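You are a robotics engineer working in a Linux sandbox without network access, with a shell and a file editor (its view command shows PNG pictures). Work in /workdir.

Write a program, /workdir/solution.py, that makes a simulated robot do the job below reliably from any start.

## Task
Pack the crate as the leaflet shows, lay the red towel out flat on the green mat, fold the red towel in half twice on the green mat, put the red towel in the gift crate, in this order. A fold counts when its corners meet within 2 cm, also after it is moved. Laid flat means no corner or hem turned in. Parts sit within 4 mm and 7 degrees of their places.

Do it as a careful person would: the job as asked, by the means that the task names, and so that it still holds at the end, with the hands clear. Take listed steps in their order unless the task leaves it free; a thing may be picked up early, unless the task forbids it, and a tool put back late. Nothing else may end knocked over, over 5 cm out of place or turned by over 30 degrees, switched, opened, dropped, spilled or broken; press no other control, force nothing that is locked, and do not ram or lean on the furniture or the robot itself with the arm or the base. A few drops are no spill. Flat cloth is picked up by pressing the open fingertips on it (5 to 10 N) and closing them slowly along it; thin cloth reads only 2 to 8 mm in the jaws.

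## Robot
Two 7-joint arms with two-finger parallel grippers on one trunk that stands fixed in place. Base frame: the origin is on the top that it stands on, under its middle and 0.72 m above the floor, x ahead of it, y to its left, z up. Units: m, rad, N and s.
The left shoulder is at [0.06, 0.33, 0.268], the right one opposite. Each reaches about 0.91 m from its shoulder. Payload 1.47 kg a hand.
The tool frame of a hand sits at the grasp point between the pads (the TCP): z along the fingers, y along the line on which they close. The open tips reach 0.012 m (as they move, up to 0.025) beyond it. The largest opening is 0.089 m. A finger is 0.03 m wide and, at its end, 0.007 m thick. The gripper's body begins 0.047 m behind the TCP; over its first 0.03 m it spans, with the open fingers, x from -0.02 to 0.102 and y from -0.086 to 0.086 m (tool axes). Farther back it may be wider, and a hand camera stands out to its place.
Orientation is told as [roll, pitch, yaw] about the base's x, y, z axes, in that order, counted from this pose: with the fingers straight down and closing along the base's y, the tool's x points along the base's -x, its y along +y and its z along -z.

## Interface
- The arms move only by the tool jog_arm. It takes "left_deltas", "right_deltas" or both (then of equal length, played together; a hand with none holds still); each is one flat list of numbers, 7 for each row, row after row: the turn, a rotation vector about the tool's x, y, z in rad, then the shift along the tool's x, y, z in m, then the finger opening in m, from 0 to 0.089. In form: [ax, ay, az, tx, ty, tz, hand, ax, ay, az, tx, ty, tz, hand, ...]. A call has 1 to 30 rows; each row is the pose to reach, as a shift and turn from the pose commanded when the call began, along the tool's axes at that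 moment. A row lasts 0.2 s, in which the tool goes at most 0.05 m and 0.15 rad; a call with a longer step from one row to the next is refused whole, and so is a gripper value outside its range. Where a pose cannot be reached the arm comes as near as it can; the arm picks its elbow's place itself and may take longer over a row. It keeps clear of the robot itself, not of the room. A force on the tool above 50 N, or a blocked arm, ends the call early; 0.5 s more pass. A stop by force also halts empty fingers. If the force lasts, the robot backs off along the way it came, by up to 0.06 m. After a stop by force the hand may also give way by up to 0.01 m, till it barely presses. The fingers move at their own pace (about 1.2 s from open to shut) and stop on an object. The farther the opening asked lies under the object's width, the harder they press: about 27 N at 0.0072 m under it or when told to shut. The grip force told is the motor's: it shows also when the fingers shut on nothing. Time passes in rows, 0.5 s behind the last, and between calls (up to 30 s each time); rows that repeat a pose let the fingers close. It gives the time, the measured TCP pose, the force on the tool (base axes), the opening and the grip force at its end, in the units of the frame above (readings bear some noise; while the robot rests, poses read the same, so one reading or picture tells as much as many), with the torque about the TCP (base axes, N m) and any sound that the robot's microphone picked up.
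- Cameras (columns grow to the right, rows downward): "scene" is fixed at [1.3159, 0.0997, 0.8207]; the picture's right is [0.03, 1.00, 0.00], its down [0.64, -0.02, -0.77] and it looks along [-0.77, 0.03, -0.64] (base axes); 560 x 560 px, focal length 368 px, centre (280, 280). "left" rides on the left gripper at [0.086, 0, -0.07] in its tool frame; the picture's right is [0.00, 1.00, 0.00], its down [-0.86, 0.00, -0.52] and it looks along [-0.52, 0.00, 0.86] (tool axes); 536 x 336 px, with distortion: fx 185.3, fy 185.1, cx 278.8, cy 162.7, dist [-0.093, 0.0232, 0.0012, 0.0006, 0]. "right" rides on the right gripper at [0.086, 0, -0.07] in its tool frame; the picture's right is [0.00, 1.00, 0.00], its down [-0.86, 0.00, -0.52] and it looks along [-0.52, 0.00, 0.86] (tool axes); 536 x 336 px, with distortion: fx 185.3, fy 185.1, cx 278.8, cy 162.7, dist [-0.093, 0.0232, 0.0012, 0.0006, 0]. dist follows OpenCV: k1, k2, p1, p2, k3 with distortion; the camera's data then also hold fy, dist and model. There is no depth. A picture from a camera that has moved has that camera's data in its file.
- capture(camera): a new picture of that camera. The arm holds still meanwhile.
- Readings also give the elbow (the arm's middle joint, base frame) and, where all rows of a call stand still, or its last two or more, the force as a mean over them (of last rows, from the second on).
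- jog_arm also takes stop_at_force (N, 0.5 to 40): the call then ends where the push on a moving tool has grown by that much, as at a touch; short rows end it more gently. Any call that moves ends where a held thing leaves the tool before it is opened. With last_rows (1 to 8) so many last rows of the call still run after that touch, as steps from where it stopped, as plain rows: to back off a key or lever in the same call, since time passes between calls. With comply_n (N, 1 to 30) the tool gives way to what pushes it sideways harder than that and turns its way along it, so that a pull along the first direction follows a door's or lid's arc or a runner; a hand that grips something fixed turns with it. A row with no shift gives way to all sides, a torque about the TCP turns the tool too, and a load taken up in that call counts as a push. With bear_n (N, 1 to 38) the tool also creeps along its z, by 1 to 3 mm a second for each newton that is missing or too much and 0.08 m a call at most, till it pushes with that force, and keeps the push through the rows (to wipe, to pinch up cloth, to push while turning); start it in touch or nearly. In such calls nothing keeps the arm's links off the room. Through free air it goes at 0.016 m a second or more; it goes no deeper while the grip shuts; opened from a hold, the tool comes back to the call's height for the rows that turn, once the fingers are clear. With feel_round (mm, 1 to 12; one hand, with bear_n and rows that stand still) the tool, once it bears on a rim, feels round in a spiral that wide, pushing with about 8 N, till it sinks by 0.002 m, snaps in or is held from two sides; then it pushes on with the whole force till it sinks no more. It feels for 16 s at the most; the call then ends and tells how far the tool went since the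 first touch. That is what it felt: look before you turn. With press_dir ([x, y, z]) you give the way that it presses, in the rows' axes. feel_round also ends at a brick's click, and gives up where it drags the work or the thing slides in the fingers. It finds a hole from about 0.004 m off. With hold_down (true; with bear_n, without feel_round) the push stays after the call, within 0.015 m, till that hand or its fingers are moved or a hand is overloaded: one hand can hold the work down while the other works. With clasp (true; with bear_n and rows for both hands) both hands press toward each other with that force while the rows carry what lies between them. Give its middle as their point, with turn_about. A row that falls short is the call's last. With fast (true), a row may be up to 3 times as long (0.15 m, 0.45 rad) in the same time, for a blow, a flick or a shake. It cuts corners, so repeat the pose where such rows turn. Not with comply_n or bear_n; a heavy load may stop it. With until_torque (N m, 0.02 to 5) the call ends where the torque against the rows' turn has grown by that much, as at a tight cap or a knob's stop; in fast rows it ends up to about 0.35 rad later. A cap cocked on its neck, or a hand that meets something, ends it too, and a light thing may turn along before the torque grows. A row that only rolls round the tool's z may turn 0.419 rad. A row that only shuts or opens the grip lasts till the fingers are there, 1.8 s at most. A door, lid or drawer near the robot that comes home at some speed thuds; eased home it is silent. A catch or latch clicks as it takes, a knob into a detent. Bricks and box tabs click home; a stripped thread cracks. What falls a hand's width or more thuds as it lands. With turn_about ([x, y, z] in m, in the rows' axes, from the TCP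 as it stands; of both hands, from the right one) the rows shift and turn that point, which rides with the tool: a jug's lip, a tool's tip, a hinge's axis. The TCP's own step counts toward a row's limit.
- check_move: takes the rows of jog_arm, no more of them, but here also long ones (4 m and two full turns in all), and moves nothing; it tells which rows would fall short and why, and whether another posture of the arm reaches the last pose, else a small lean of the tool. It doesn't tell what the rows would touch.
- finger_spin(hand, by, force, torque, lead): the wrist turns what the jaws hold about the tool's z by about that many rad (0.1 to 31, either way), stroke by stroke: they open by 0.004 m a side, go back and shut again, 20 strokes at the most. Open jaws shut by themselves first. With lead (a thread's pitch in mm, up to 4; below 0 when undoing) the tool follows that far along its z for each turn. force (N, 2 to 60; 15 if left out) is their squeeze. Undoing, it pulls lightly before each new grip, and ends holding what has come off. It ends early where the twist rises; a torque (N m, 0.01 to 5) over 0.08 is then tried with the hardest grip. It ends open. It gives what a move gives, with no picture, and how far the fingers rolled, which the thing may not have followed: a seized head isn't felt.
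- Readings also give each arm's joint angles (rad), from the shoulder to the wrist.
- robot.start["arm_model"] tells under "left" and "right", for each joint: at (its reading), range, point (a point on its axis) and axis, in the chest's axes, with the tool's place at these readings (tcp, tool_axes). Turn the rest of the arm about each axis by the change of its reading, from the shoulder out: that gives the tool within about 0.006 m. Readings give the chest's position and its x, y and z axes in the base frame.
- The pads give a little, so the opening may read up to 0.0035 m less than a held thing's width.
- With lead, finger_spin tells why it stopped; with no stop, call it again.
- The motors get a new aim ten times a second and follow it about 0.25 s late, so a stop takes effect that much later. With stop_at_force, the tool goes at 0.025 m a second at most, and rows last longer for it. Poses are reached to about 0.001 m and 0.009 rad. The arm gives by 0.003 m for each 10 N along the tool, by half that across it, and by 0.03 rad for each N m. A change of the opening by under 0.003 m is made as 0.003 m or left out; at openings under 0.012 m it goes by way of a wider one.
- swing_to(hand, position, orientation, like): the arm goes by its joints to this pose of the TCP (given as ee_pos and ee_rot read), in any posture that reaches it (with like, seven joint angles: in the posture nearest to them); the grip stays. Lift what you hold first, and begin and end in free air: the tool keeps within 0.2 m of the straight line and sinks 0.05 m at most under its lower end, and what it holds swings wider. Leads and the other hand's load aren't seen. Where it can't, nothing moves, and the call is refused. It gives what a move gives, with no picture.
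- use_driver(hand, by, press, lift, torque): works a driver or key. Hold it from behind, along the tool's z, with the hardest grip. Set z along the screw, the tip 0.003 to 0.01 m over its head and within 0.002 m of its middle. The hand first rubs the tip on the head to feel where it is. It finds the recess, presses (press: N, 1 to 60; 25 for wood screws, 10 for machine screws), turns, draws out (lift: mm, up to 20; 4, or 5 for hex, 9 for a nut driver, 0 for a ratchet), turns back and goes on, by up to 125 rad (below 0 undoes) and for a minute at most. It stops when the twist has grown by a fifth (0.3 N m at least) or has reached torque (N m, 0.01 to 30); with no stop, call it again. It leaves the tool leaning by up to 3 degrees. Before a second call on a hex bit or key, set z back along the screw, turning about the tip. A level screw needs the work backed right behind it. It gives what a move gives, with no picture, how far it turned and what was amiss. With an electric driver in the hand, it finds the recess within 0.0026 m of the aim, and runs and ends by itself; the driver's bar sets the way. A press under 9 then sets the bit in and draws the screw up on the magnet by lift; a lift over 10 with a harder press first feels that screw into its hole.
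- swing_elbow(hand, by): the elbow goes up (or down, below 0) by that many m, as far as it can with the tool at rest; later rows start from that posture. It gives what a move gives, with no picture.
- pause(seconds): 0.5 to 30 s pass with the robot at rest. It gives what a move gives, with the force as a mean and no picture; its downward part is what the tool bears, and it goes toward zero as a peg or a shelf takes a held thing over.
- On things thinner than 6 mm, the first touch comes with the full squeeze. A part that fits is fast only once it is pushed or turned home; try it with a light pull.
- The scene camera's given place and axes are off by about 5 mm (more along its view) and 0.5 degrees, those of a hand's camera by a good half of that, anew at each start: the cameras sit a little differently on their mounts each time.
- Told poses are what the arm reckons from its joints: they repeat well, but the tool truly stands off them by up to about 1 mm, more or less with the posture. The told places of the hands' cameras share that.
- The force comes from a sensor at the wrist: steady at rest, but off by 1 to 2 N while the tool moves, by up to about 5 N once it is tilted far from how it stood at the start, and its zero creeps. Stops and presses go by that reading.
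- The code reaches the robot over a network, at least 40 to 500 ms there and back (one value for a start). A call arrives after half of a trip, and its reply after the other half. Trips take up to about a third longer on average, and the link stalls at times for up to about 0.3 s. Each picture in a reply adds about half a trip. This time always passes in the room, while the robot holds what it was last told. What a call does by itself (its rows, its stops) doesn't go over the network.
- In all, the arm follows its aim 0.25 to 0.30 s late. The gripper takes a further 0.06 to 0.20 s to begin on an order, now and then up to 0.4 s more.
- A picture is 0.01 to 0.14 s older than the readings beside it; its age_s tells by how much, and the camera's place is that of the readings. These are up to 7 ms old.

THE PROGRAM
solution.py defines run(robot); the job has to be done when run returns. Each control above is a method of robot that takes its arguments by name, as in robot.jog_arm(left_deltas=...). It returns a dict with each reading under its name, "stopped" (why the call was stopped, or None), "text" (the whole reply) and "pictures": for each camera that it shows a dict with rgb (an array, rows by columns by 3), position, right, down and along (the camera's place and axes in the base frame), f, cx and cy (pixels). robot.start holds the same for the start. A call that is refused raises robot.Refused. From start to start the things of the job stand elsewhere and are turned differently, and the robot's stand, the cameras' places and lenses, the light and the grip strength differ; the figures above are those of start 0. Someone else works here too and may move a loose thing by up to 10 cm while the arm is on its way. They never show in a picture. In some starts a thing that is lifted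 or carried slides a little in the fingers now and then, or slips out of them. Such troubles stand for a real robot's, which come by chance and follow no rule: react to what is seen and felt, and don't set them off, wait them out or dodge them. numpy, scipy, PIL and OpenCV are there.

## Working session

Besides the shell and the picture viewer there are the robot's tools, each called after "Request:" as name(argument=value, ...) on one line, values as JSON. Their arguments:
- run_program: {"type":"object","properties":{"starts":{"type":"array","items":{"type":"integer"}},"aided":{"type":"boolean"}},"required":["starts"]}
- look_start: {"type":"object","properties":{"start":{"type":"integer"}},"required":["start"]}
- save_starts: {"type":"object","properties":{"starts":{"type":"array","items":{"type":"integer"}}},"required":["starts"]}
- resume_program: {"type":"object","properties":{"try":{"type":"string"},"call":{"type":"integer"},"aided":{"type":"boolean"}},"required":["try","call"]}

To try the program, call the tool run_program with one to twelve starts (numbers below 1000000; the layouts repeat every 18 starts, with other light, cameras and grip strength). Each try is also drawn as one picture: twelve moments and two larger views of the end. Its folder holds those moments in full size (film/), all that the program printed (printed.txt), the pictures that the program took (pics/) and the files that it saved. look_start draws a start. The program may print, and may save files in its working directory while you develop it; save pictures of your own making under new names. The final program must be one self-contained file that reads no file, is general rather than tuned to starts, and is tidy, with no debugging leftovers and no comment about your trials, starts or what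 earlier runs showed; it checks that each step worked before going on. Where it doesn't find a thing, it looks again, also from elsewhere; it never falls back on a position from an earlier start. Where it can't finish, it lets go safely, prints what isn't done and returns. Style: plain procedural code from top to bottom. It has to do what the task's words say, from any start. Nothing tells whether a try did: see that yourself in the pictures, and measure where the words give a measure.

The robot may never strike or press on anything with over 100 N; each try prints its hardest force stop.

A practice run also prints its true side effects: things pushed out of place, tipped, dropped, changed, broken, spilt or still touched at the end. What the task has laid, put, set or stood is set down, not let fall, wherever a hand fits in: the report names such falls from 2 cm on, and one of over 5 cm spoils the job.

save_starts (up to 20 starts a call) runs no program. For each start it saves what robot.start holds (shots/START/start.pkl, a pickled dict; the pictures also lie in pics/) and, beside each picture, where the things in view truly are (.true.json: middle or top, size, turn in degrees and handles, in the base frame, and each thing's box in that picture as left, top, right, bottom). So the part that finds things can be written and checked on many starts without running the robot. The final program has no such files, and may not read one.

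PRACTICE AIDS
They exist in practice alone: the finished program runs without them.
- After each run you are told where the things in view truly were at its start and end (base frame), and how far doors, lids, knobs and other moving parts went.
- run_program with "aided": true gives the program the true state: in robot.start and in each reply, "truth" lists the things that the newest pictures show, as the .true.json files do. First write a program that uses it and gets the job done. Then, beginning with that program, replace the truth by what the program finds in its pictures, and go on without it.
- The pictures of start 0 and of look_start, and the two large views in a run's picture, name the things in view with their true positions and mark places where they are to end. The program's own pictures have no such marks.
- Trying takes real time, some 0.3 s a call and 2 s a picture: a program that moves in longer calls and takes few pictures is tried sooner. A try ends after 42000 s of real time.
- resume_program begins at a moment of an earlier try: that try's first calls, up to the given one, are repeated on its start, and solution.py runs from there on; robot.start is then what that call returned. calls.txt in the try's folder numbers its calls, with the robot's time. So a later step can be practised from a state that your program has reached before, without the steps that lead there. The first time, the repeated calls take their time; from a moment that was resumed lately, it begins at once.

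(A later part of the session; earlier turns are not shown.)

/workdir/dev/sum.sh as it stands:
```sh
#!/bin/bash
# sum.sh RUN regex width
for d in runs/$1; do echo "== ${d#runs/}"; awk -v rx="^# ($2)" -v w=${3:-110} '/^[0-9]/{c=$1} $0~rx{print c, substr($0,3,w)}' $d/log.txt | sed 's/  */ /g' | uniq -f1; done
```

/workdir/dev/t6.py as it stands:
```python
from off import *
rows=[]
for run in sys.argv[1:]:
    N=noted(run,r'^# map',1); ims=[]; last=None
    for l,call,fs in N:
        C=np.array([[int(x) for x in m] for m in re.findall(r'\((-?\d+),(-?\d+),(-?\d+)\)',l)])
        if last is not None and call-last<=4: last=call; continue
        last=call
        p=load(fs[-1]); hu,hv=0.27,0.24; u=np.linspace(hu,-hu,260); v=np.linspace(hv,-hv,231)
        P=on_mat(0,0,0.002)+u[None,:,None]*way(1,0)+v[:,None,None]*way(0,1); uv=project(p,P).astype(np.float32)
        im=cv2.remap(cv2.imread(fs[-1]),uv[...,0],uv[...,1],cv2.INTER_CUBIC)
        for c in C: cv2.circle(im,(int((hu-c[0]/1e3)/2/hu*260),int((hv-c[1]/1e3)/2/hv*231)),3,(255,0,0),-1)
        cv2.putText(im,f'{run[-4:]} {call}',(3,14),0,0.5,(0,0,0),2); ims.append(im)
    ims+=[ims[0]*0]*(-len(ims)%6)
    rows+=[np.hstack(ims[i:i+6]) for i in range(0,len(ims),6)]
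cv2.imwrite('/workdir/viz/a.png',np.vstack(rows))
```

View /workdir/viz/a.png

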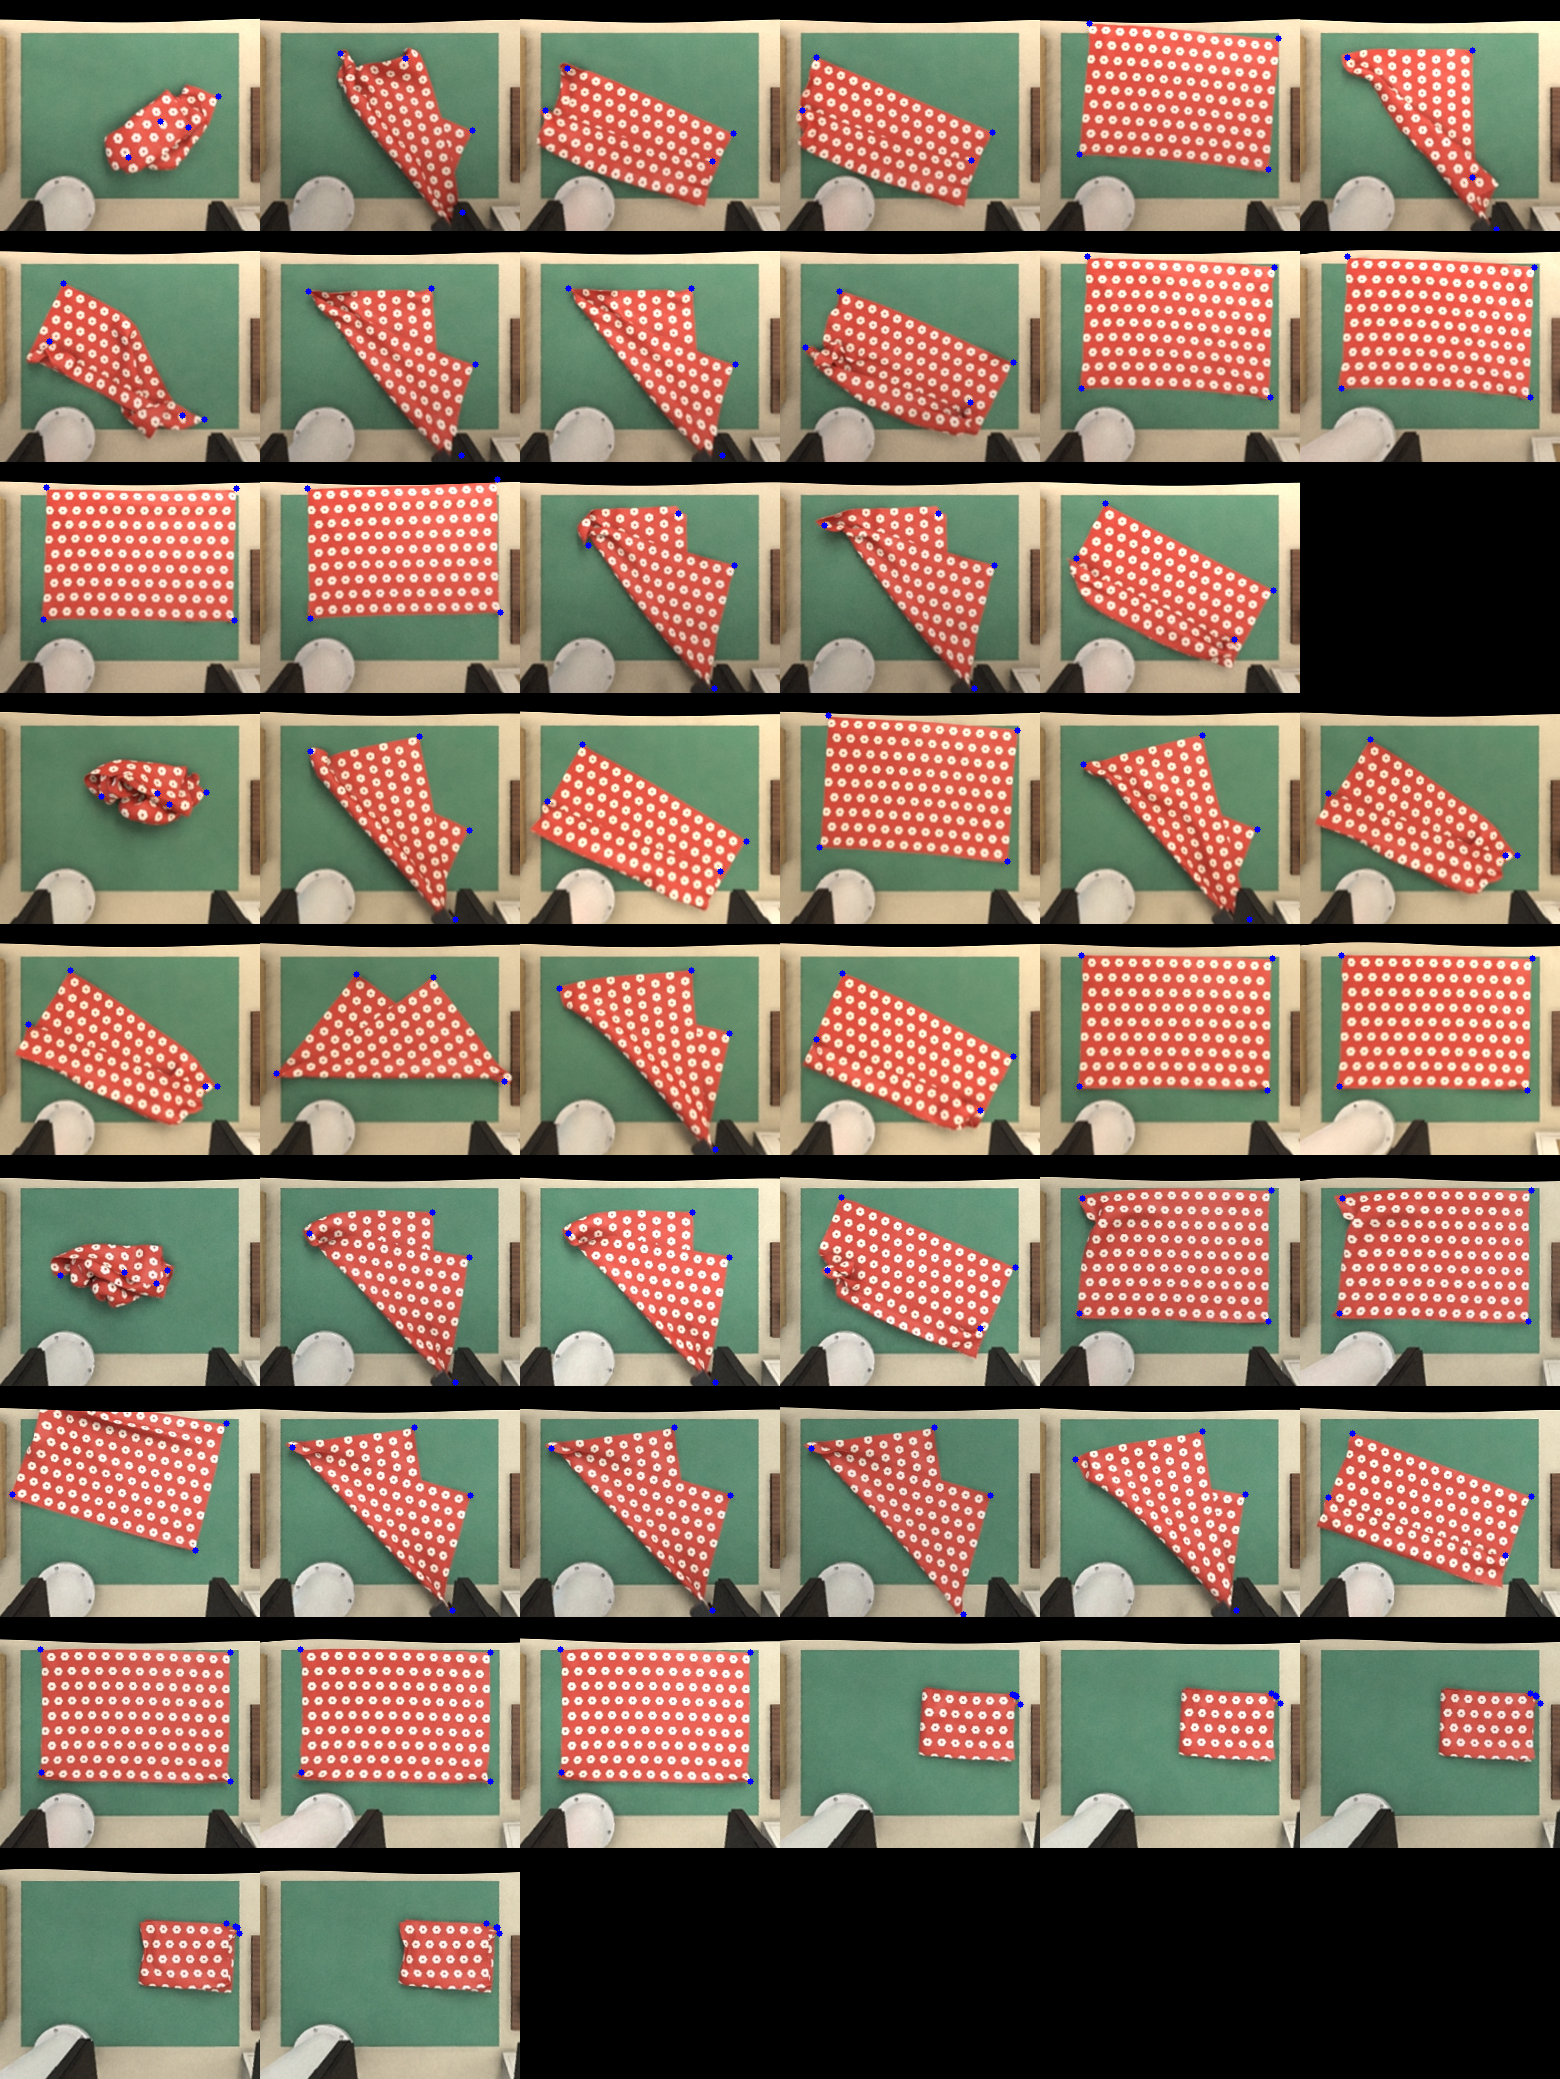

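```bash
cd /workdir && dev/sum.sh '141_start10[123][369]' 'spread|gaps|smoothed' 112 | cut -c1-125 | grep -v "^== 141_start1033" | head -70; cd dev; python t6.py 141_start1028 141_start1036
```

```text
== 141_start1013
271 spread (35,-46,0) [0.3703 0.1841] 0.987 [0.0932 0.104 0.007 0.0051]
276 smoothed left (197,103,2) ('(224,10,12) (-128,-94,3) (-171,-35,1) (194,120,7)', 0.63, 0.041)
280 spread (46,-42,0) [0.3913 0.1839] 0.974 [0.1146 0.1031 0.0066 0.0048]
318 spread (-20,41,0) [0.3931 0.2728] 0.999 [0.0022 0.0044 0.0085 0.0038]
462 smoothed left (191,117,2) ('(-150,-226,-2) (-86,121,3) (169,120,8) (-177,-38,1)', 0.53, 0.053)
507 spread (5,-45,0) [0.3811 0.1977] 0.969 [0.1044 0.0995 0.0073 0.0056]
549 spread (-16,43,0) [0.3904 0.2697] 0.999 [0.0041 0.004 0.0058 0.0086]
558 gaps [0.0046 0.0045 0.0049 0.0076]
558 spread (-16,43,0) [0.3904 0.2697] 0.999 [0.0041 0.004 0.0058 0.0086]
563 smoothed left (-211,169,0) ('(-217,-89,10) (179,-87,7) (174,186,0) (-221,184,-2)', 0.99, 0.013)
565 spread (-20,47,0) [0.394 0.2696] 0.999 [0.0046 0.0036 0.0051 0.0094]
573 gaps [0.0055 0.0053 0.002 0.0182]
573 spread (-20,47,0) [0.394 0.2696] 0.999 [0.0046 0.0036 0.0051 0.0094]
578 smoothed left (-210,180,0) ('(-230,-72,10) (165,-86,8) (172,185,0) (-223,203,-2)', 1.0, 0.013)
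580 spread (-26,56,0) [0.3919 0.2693] 0.999 [0.0064 0.0051 0.0099 0.0119]
635 smoothed left (192,109,2) ('(-134,-231,34) (-59,132,1) (178,108,42) (-176,25,1)', 0.57, 0.045)
682 spread (9,-26,0) [0.3899 0.2024] 0.976 [0.0972 0.0891 0.0056 0.0056]
== 141_start1026
311 spread (21,-50,0) [0.3928 0.1998] 0.963 [0.0668 0.103 0.0053 0.007 ]
354 spread (-18,43,0) [0.3911 0.2738] 1.0 [0.005 0.0048 0.0087 0.0062]
436 spread (19,-36,0) [0.3756 0.1885] 0.93 [0.0713 0.1439 0.0027 0.0226]
441 smoothed left (135,141,2) ('(-157,-98,7) (211,32,5) (124,143,4) (-181,-98,3)', 0.6, 0.038)
445 spread (20,-38,0) [0.3757 0.1889] 0.928 [0.0714 0.1447 0.0028 0.0207]
613 spread (5,-38,0) [0.3881 0.2057] 0.988 [0.0657 0.0959 0.0047 0.0089]
653 spread (-12,35,0) [0.3935 0.2745] 1.0 [0.003 0.0036 0.0029 0.0064]
662 gaps [0.0023 0.0064 0.002 0.0066]
662 spread (-12,35,0) [0.3935 0.2745] 1.0 [0.003 0.0036 0.0029 0.0064]
760 smoothed left (216,-183,2) ('(-250,-176,18) (5,-165,1) (145,-176,14) (-109,-45,1)', 0.35, 0.054)
== 141_start1036
367 spread (39,-98,0) [0.3709 0.1005] 0.922 [0.2096 0.1855 0.0238 0.004 ]
380 spread (39,-99,0) [0.3708 0.1001] 0.927 [0.2091 0.1866 0.0256 0.0045]
523 spread (16,-43,0) [0.3838 0.1986] 0.942 [0.0686 0.1168 0.0046 0.0117]
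563 spread (-16,30,0) [0.3933 0.275 ] 1.0 [0.0029 0.0033 0.003 0.0027]
572 gaps [0.0034 0.0056 0.0021 0.0043]
572 spread (-16,30,0) [0.3933 0.275 ] 1.0 [0.0029 0.0033 0.003 0.0027]
== 141_start1039
438 smoothed left (218,76,2) ('(-136,-233,24) (-89,121,1) (170,77,1) (-165,28,5)', 0.59, 0.05)
484 spread (2,-14,0) [0.3843 0.2067] 0.968 [0.1154 0.0673 0.0065 0.0062]
528 spread (-11,33,0) [0.3892 0.2735] 0.989 [0.0186 0.0019 0.0081 0.0045]
537 gaps [0.0238 0.0042 0.0082 0.0039]
537 spread (-11,33,0) [0.3892 0.2735] 0.989 [0.0186 0.0019 0.0081 0.0045]
544 smoothed left (182,-101,0) ('(-205,-106,13) (189,-92,16) (182,149,19) (-210,167,1)', 0.98, 0.03)
550 smoothed left (175,174,0) ('(-135,-101,10) (244,15,15) (163,249,-21) (-200,162,1)', 0.92, 0.023)
554 spread (21,73,0) [0.3894 0.2562] 0.938 [0.0742 0.0066 0.0121 0.0073]
613 smoothed left (216,105,2) ('(205,111,27) (-167,12,10) (-129,-226,21) (-50,153,8)', 0.58, 0.037)
703 spread (11,-21,0) [0.3932 0.2065] 1.0 [0.0688 0.0716 0.0043 0.0035]
743 spread (-11,34,0) [0.3906 0.2741] 1.001 [0.0067 0.0055 0.0034 0.0057]
754 gaps [0.0069 0.0068 0.0032 0.0084]
754 spread (-11,34,0) [0.3906 0.2741] 1.001 [0.0067 0.0055 0.0034 0.0057]
759 smoothed left (-202,169,0) ('(-208,-102,16) (183,-84,20) (185,173,1) (-208,167,1)', 0.98, 0.023)
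761 spread (-11,34,0) [0.3905 0.2745] 1.001 [0.0064 0.0049 0.0027 0.0056]
769 gaps [0.0067 0.0081 0.0041 0.0074]
769 spread (-11,34,0) [0.3905 0.2745] 1.001 [0.0064 0.0049 0.0027 0.0056]
```

View /workdir/viz/a.png

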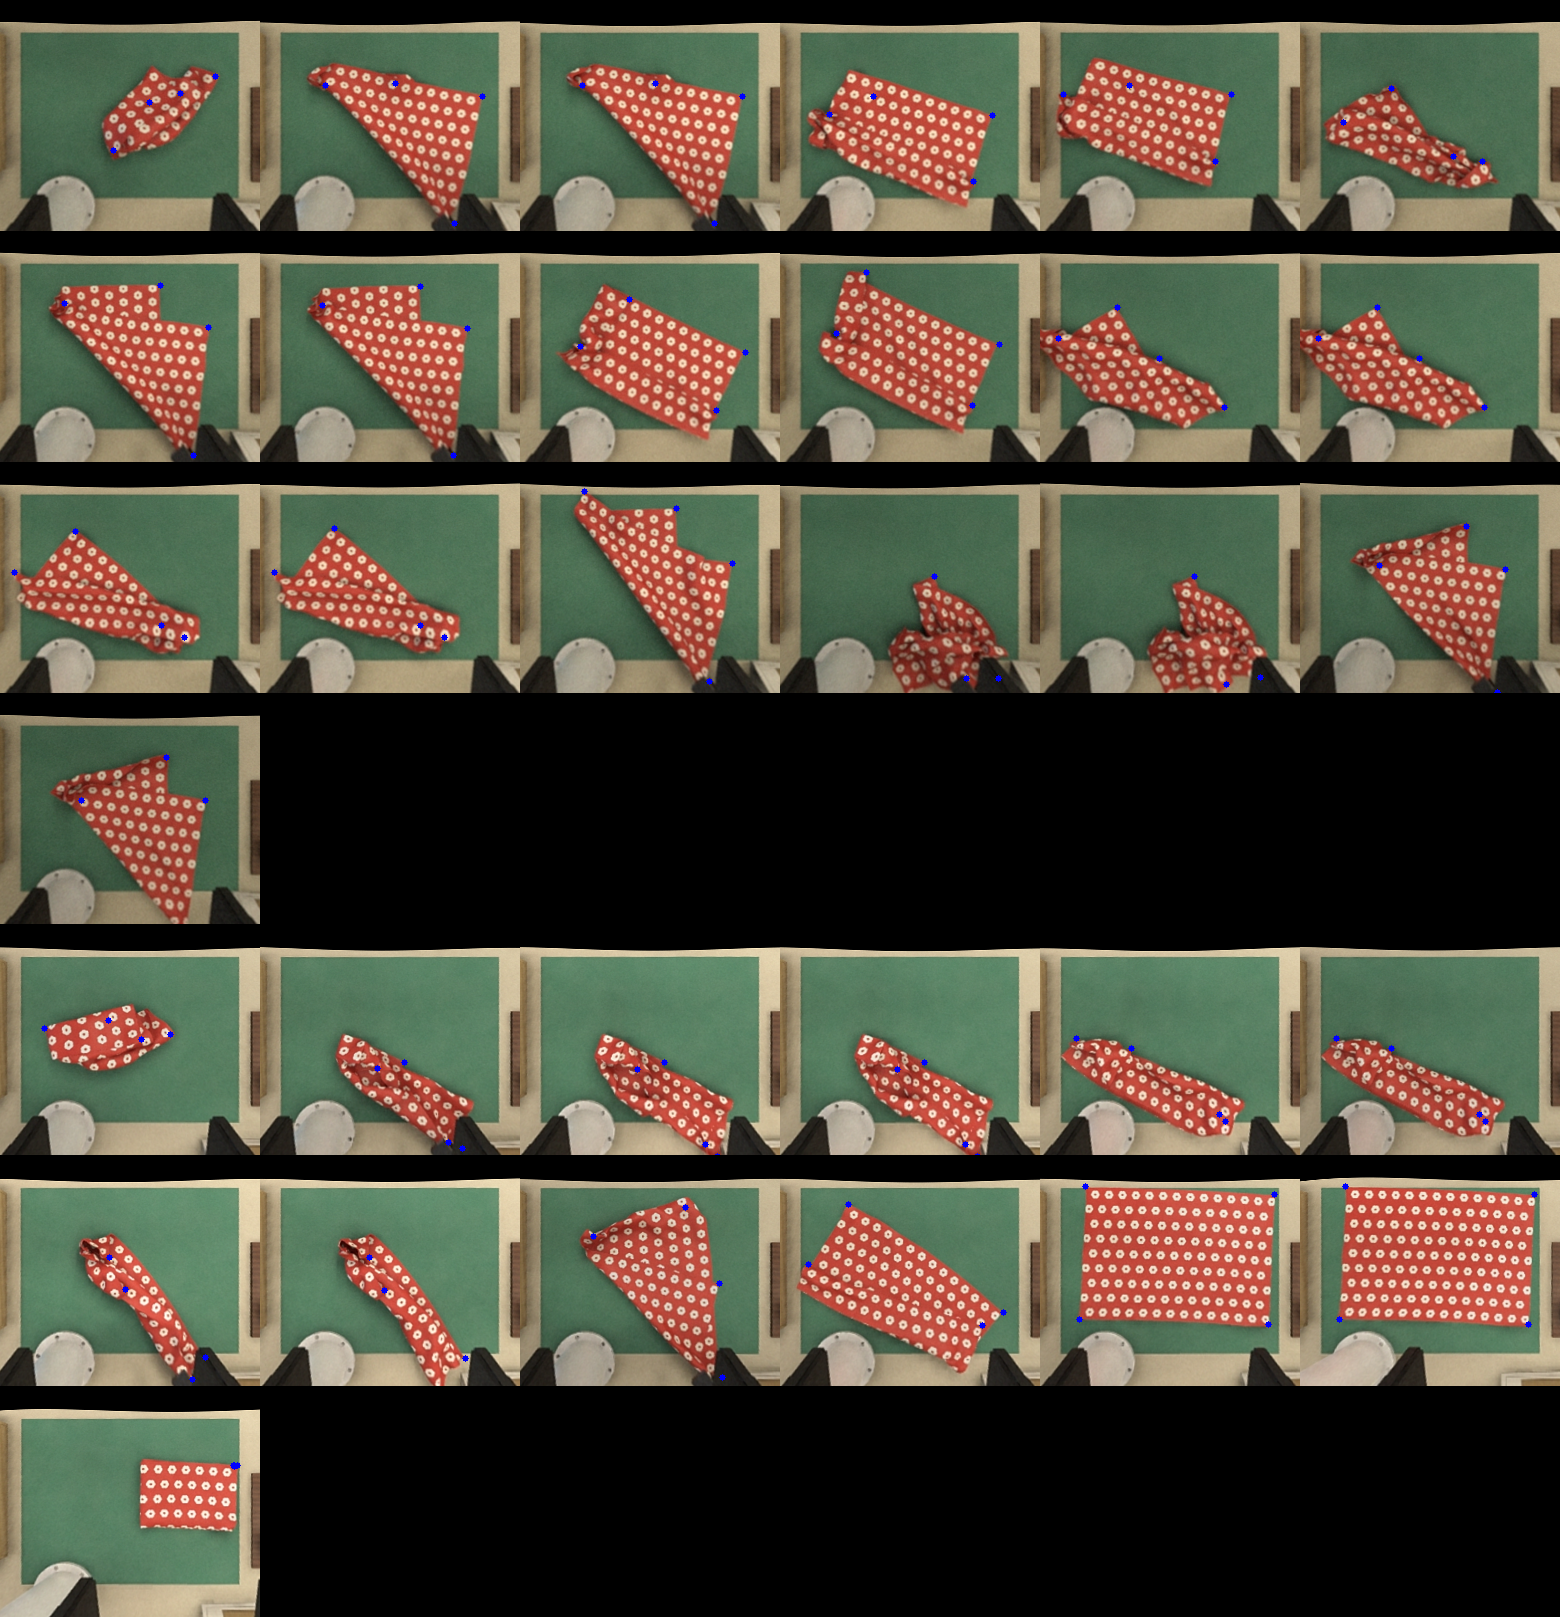

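```bash
cd /workdir && for s in 1034 1035 1036 1040 1039; do echo == $s; sed -n '/^# ONCE/,$p' runs/141_start$s/log.txt | grep "^# \(FOLD\|edge\|gathered\|SEE\|slide\|TROUBLE\)" | sed -E 's/  */ /g; s/\[0\.1[^]]*\]//' | cut -c3-130 | uniq | head -17; done; cat dev/t4.py | head -30
```

```text
== 1034
FOLD (-119,19,0) [-0.0004 -0.0011] 1.0  ('(-218,75,1) (1,1,2) (-6,0,8) (-1,-1,13)', 12, 0.019)
edge (-22,26,0) 0.02
gathered left (-28,26,0) 0.0012 17.9
FOLD (-119,19,0) [-0.001 -0.0005] 0.999  ('(-218,75,1) (1,1,2) (-6,0,8) (1,-1,13)', 12, 0.021)
edge (-21,26,0) 0.017
gathered left (-26,26,0) 0.0009 22.8
FOLD (-118,18,0) [-0.001 -0.0013] 1.0  ('(-218,75,1) (1,1,2) (-4,0,8) (4,-2,13)', 13, 0.019)
edge (-21,26,0) 0.023
gathered left (-29,25,0) 0.0021 23.1
FOLD (-119,19,0) [-0.0024 -0.001 ] 0.994  ('(-218,75,1) (1,1,2) (-5,-1,8) (14,-1,13)', 20, 0.025)
edge (-27,29,0) 0.015
gathered left (-31,29,0) 0.0021 22.8
FOLD (-119,19,0) [-0.0024 -0.0024] 0.998  ('(-218,75,1) (1,1,2) (-5,-2,7) (16,-1,13)', 22, 0.026)
edge (-27,27,0) 0.02
gathered left (-33,26,0) 0.0024 22.7
FOLD (-119,19,0) [-0.0047 -0.0014] 0.996  ('(-218,75,1) (1,1,2) (-5,-2,7) (16,0,13)', 21, 0.025)
edge (-28,28,0) 0.026
== 1035
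FOLD (-121,17,0) [-0.0001 -0.0016] 1.0  ('(-219,76,1) (0,0,3) (-5,-1,4) (4,3,5)', 10, 0.018)
edge (-23,22,0) 0.02
gathered left (-29,22,0) 0.0009 26.3
FOLD (-120,17,0) [-0.0004 -0.0011] 1.0  ('(-219,76,1) (-1,-1,3) (-5,-1,4) (4,3,5)', 10, 0.02)
edge (-23,22,0) 0.017
gathered left (-27,21,0) 0.0012 25.7
FOLD (-120,17,0) [-0.0022 -0.0008] 0.996  ('(-219,76,1) (-1,-1,3) (-4,-1,4) (8,2,5)', 12, 0.02)
edge (-23,23,0) 0.023
gathered left (-31,22,0) 0.0021 25.8
FOLD (-121,17,0) [-0.0047 -0.0016] 0.998  ('(-219,76,1) (-1,-1,3) (-4,-1,5) (18,4,5)', 23, 0.03)
edge (-29,22,0) 0.015
gathered left (-33,21,0) 0.0021 26.3
FOLD (-120,16,0) [-0.0042 -0.0019] 0.999  ('(-219,76,1) (-1,-1,3) (-4,-1,5) (20,4,5)', 25, 0.03)
edge (-29,21,0) 0.02
gathered left (-35,21,0) 0.0021 25.7
FOLD (-121,17,0) [-0.0058 -0.002 ] 0.996  ('(-219,76,1) (-1,-1,3) (-4,-1,5) (21,5,5)', 26, 0.027)
edge (-32,21,0) 0.026
== 1036
FOLD (-122,14,0) [ 0.0026 -0.0028] 1.001  ('(-214,74,1) (-4,-1,6) (-4,1,8) (-9,1,10)', 13, 0.027)
edge (-25,18,0) 0.02
gathered left (-31,18,0) 0.0044 28.0
SEE 0.295 ('(-89,107,1) (-4,-1,6) (-4,1,8) (-7,0,11)', 12, 0.049) 0.0044
SEE 0.185 ('(36,120,1) (-3,-1,6) (-4,1,8) (-8,1,11)', 13, 0.083) 0.0044
SEE 0.065 ('(150,121,1) (-3,-1,6) (-4,1,8) (-6,1,11)', 12, 0.084) 0.0044
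SEE -0.025 ('(239,122,20) (-5,1,27) (-7,3,28) (-8,4,31)', 14, 0.069) 0.0044
SEE -0.072 ('(280,120,3) (-1,-1,7) (-4,1,10) (-4,3,13)', 11, 0.048) 0.0044
SEE -0.089 ('(296,120,3) (0,0,7) (-5,2,10) (-4,3,13)', 11, 0.035) 0.0044
FOLD (394,61,0) [ 0.0024 -0.0025] 0.999  ('(298,121,3) (-1,0,7) (-5,2,10) (-4,3,13)', 11, 0.021)
slide (293,123,8) [ 0. -0.002] 0.94
== 1040
FOLD (-122,17,0) [ 0.0018 -0.0005] 0.997  ('(-218,77,1) (-1,-5,2) (-8,-1,5) (-4,-1,13)', 13, 0.02)
edge (-26,22,0) 0.02
gathered left (-32,22,0) 0.0043 28.0
SEE 0.295 ('(-88,119,1) (-1,-5,2) (-8,-1,5) (-4,-1,14)', 14, 0.05) 0.0043
SEE 0.185 ('(40,133,1) (-1,-5,2) (-8,-1,5) (-4,-1,14)', 13, 0.084) 0.0043
SEE 0.065 ('(154,132,1) (-1,-4,3) (-8,0,5) (-4,-1,14)', 14, 0.083) 0.0043
SEE -0.025 ('(269,137,25) (0,-4,31) (0,0,40) (1,-6,48)', 24, 0.069) 0.0043
SEE -0.072 ('(285,134,3) (-1,-3,4) (-5,2,8) (-3,-1,16)', 13, 0.048) 0.0043
SEE -0.089 ('(300,134,3) (-1,-3,4) (-5,1,8) (-3,-3,16)', 14, 0.035) 0.0043
FOLD (395,67,0) [ 0.0021 -0.002 ] 0.998  ('(302,134,3) (-1,-3,4) (-5,1,8) (-3,-3,16)', 14, 0.023)
slide (297,133,8) [0. 0.] 0.97
== 1039
FOLD (-120,16,0) [-0.0026 0. ] 0.997  ('(-222,75,1) (2,1,2) (-8,-16,8) (11,5,16)', 29, 0.027)
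edge (-24,23,0) 0.02
gathered left (-30,22,0) 0.0008 28.3
FOLD (-119,17,0) [-0.0024 0.0002] 0.998  ('(-222,75,1) (2,1,2) (-7,-16,10) (13,6,16)', 30, 0.027)
edge (-24,22,0) 0.017
gathered left (-28,22,0) 0.0008 27.8
FOLD (-119,17,0) [-0.0025 -0.0001] 0.998  ('(-222,75,1) (2,1,2) (-6,-15,12) (13,6,16)', 29, 0.026)
edge (-22,23,0) 0.023
gathered left (-30,22,0) 0.0019 28.1
FOLD (-120,18,0) [-0.0055 -0.0013] 0.995  ('(-223,75,1) (3,1,2) (-4,-12,16) (23,8,14)', 33, 0.026)
edge (-32,23,0) 0.015
gathered left (-35,22,0) 0.0019 21.6
FOLD (-119,18,0) [-0.0064 -0.0009] 0.991  ('(-223,75,1) (2,1,2) (-4,-13,16) (23,8,14)', 34, 0.028)
edge (-33,22,0) 0.02
from off import *
rows=[]
for run in sys.argv[1:]:
    N=noted(run,r'^# (FLAT|FOLD|edge)',3); ims=[]
    def top(f,c,hu,hv,z,n=300):
        p=load(f); u=np.linspace(hu,-hu,int(n*hu/hv)); v=np.linspace(hv,-hv,n)
        P=on_mat(*c,z)+u[None,:,None]*way(1,0)+v[:,None,None]*way(0,1); uv=project(p,P).astype(np.float32)
        return cv2.remap(cv2.imread(f),uv[...,0],uv[...,1],cv2.INTER_CUBIC)
    g=lambda k:[n for n in N if k in n[0]]
    ims=[top(g('FLAT')[0][2][0],(-0.01,0.035),0.22,0.165,0.002),top(g('FOLD')[0][2][-1],(-0.12,0.015),0.128,0.096,0.005),top(g('edge')[0][2][-1],(-0.12,0.015),0.128,0.096,0.005),top(g('FOLD')[-1][2][-1],(0.39,0.065),0.128,0.096,0.008)]
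    rows.append(np.hstack(ims))
cv2.imwrite('/workdir/viz/a.png',np.vstack(rows))
```

```bash
cd /workdir && cat src/f_fold.py src/g_run.py
```

```text
# ---------------------------------------------------------------- folding it and putting it away

def fold_once(cells, cloth, picture):
    """Lifts the towel by the ends of its middle row, so that the halves hang together, and trails them down."""
    middle, axes, sides = frame_of(cells, cloth)
    flowers = (flowers_on(cells, cloth, picture) - middle) @ axes.T
    for hand, side in zip(HANDS, (1, -1)):
        end = np.array([side * (sides[0] / 2 - 0.018), 0.0])
        row = flowers[(abs(flowers - end) < (0.06, 0.013)).all(1), 1]
        end[1] = row.mean() if len(row) else 0.0
        pinch(hand, middle + end @ axes, axes[0], 0.05)
    direction, forth = unit(way(1, 0.06)), unit(way(0.06, -1))
    half = norm(held_at("left") - held_at("right")) / 2 * direction
    for far, z, leans, step in (
            (0.12, 0.14, (-0.3, -0.45), 0.03), (0.17, 0.19, (-0.5, -0.65), 0.03), (0.175, 0.16, (-0.5, -0.65), 0.03),
            (0.11, 0.115, (-0.3, -0.5), 0.015), (0.035, 0.04, (0.2, -0.2), 0.02), (0.0, 0.036, (0.4, -0.1), 0.006)):
        centre = on_mat(-0.018, -0.035, z) - far * forth
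        carry({hand: (place, reaching(hand, place, direction, lean * forth))
               for hand, place, lean in zip(HANDS, (centre + half, centre - half), leans)}, step)
        if z > 0.18:
            state["now"] = state["robot"].pause(seconds=1.5)
    note("ONCE", corners())


def fold_again():
    """The left hand takes its end of the first fold round to the other end, which turns that half over."""
    left, right = (at_height(aim(hand)[0], 0) for hand in HANDS)
    centre, half = (left + right) / 2, (left - right) / 2
    let_go(["right"], 0.028)
    stand_by("right")
    park("right")
    for angle, z, lean in ((0.25, 0.075, 0.15), (0.6, 0.075, 0.0), (1.0, 0.07, 0.0), (1.4, 0.06, 0.2),
                           (1.8, 0.056, 0.4), (2.2, 0.056, 0.5), (2.6, 0.056, 0.5), (2.9, 0.056, 0.5),
                           (np.pi + 0.03, 0.056, 0.5)):
        place = centre + np.cos(angle) * half + 0.95 * np.sin(angle) * np.cross(half, UP) + z * UP
        facing = turn(-angle * UP) @ unit(half)
        axes = reaching("left", place, facing, lean * np.cross(UP, facing))
        carry({"left": (place, axes)}, 0.016 if angle < 2.7 else 0.008)
    let_go(["left"], 0.02)


def check_fold(cells, cloth, most=0.01):
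    """The frame of the folded towel. Corners that do not meet make its outline too large."""
    frame = _, _, sides = frame_of(cells, cloth)
    excess = sides - TOWEL / 2
    note("FOLD", mm(frame[0]), excess, round(cloth.sum() * MAP_CELL ** 2 / sides.prod(), 3), corner_gaps(cells, cloth), rel())
    if (excess > most).any() or excess.min() < -0.015:
        raise Trouble("the corners of the folded towel do not meet")
    return frame


def open_corner(cells, cloth, picture):
    """The folded towel's outermost corner, and where the flowers lie from it along the towel's axes."""
    axes = frame_of(cells, cloth)[1]
    corner = cells[cloth][np.argmax(cells[cloth] @ axes.T @ (-1, 0.35))]
    return corner, (flowers_on(cells, cloth, picture) - corner) @ axes.T


def top_slide(before, after):
    """How far the top layer's flowers have slid from the outermost corner, and how well they then match."""
    before, after = before[(abs(before) < (0.14, 0.122)).all(1)] @ (1, 1j), after @ (1, 1j)

    def match(guess):
        moved = before * np.exp(1j * guess[2]) + complex(*guess[:2])
        return np.exp(-(abs(moved[:, None] - after).min(1, initial=1.0) / 0.006) ** 2).mean()

    best = max(product(np.arange(-0.008, 0.025, 0.002), np.arange(-0.016, 0.037, 0.002),
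                       np.arange(-0.12, 0.13, 0.02)), key=lambda guess: match(guess) - 0.5 * norm(guess[:2]))
    return np.array(best[:2]), match(best)


def clamp_fold():
    """Takes all four layers at the middle of the last fold: one finger pins them, the other turns the fold up.

    Gives the flowers as they lay before.
    """
    flowers = None
    for number, bite in enumerate((0.02, 0.017, 0.023, 0.015, 0.02, 0.026, 0.034)):
        view = towel_map(-0.1)
        middle, (out, far), sides = check_fold(*view[:2])
        flowers = open_corner(*view)[1] if flowers is None else flowers
        edge = middle + sides[0] / 2 * out
        travel("left", *viewpoint(at_height(edge, 0.2) + 0.05 * far, heading(-far), 0.1), 0.1, OPEN)
        cells = grid(edge, 0.1, MAP_CELL) + (MAT_TOP + 0.006) * UP
        band = (np.abs((cells - edge) @ np.c_[out, far]) < (0.016, 0.025)).all(-1)
        edge = edge + (cloth_on(look("left"), cells)[band].mean() - 0.5) * 0.032 * out
        note("edge", mm(edge), bite)
        gather("left", edge + (0.004 - bite / 2) * out, far, bite + 0.008, toward=-out)
        if 0.0035 < opening("left") < 0.0065 or (number > 3 and opening("left") > 0.0028):
            return flowers
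        let_go(["left"], 0.03)
    raise Trouble("the folded towel was not caught by all its layers")


def crate_view():
    return drawn_in("left", *viewpoint(at_height(shifted(state["crate"], 0, BAY_Y), 0.23), heading(way(0, -1)), 0.4))


def bay_map():
    """A grid round the large compartment, the towel's part of it and the picture."""
    state["asked"]["left"] = OPEN
    look_at_crate(crate_view)
    cells, picture = grid(shifted(state["crate"], 0, BAY_Y), 0.2, MAP_CELL) + (FLOOR + 0.006) * UP, look("left")
    picture["free"] &= ~coloured(picture, "wood")
    return cells, cloth_on(picture, cells), picture


def in_bay(cells, reach):
    """Which cells lie within that reach, along and across, of the large compartment's middle."""
    middle, axes = level_frame(shifted(state["crate"], 0, BAY_Y))
    return (np.abs((cells - middle) @ axes)[..., :2] < reach).all(-1)


def stow():
    """Draws the folded towel by its last fold over the crate's wall into the large compartment."""
    look_at_crate(crate_view)
    flowers = clamp_fold()
    for x, z, lean, step in ((0.295, 0.06, 0.1, 0.015), (0.185, 0.095, 0.25, 0.02), (0.065, 0.095, 0.25, 0.015),
                             (-0.025, 0.08, 0.25, 0.012), (-0.072, 0.06, 0.1, 0.01), (-0.089, 0.046, 0.0, 0.008)):
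        place, yaw = at_height(shifted(state["crate"], x, BAY_Y), z), state["crate"][2]
        carry({"left": (place, reaching("left", place, along(yaw + np.pi / 2), lean * along(yaw)))}, step)
        note("SEE", x, look("left") and rel(), opening("left"))
    let_go(["left"], 0.036)
    square_up(flowers)


def square_up(flowers):
    """Checks the towel in the crate. A top layer that has slid is drawn back with the fingertips."""
    for draws_left in (2, 1, 0):
        view = cells, cloth, _ = bay_map()
        if not cloth.any() or in_bay(cells[cloth], (0.122, 0.1)).mean() < 0.99:
            raise Trouble("the towel does not lie in the crate")
        axes = check_fold(cells, cloth, (0.013, 0.016))[1]      # from so near, the thick folds look wider
        corner, flowers_now = open_corner(*view)
        slide, match = top_slide(flowers, flowers_now)
        note("slide", mm(corner), slide, round(match, 2))
        if match > 0.75 and norm(slide) < (0.0085 if draws_left else 0.012):
            return
        if match < 0.75 or not draws_left:
            raise Trouble("the corners of the towel no longer meet")
        spot = corner + (slide + (0.055, -0.05)) @ axes
        travel("left", at_height(spot, 0.06), tool_axes(heading(-axes[1])), 0.1, 0.0)
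        descend("left", 0.028, 1.0, step=0.001)
        move("left", aim("left")[0] - slide @ axes, step=0.003)
        rise("left", 0.1)


def take_back():
    """Fetches a towel that lies badly in the crate back onto the mat."""
    cells, cloth, _ = bay_map()
    inner = cells[(cv2.erode(cloth.astype(np.uint8), disc(8)) > 0) & in_bay(cells, (0.07, 0.06))]
    if len(inner):
        middle = inner[np.argmin(np.linalg.norm(inner - inner.mean(0), axis=1))]
        gather("left", middle, along(state["crate"][2] + np.pi / 2), 0.05)
        put_down()
# ---------------------------------------------------------------- the job

ATTEMPTS = 6


def put_towel_away():
    for attempt in range(ATTEMPTS):
        try:
            if attempt:
                put_down()
                take_back()
            view = lay_out()
            note("FLAT", corners())
            fold_once(*view)
            fold_again()
            stow()
            note("STOWED")
            return
        except (Trouble, state["robot"].Refused) as trouble:
            note("TROUBLE", trouble, corners())
            print("With the towel:", trouble)
    raise Trouble("the towel did not come to lie folded in the crate")


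def withdraw():
    """Sets down what the hands still hold, opens them and takes them out of the way."""
    for hand in HANDS[::-1]:
        try:
            if grip_force(hand) > 5:
                descend(hand, 0.04, 3.0)
                set_fingers(hand, min(opening(hand) + 0.025, OPEN))
            rise(hand, CARRY_HEIGHT)
            clear_away(hand)
        except (Trouble, state["robot"].Refused) as trouble:
            print(f"The {hand} hand stays where it is: {trouble}.")


def run(robot):
    state.update(robot=robot, now=robot.start, aim={}, asked=dict.fromkeys(HANDS, OPEN),
                 mount={hand: np.zeros(6) for hand in HANDS}, gains={hand: np.ones(3) for hand in HANDS},
                 places={}, feet={}, tried=[], chance=np.random.default_rng(0))
    undone = "packing the crate, and spreading, folding and packing the towel"
    try:
        pack_crate(survey(robot.start))
        note("PACKED")
        undone = "spreading, folding and packing the towel"
        put_towel_away()
    except (Trouble, robot.Refused) as trouble:
        print(f"Not done: {undone} ({trouble}).")
    withdraw()
```

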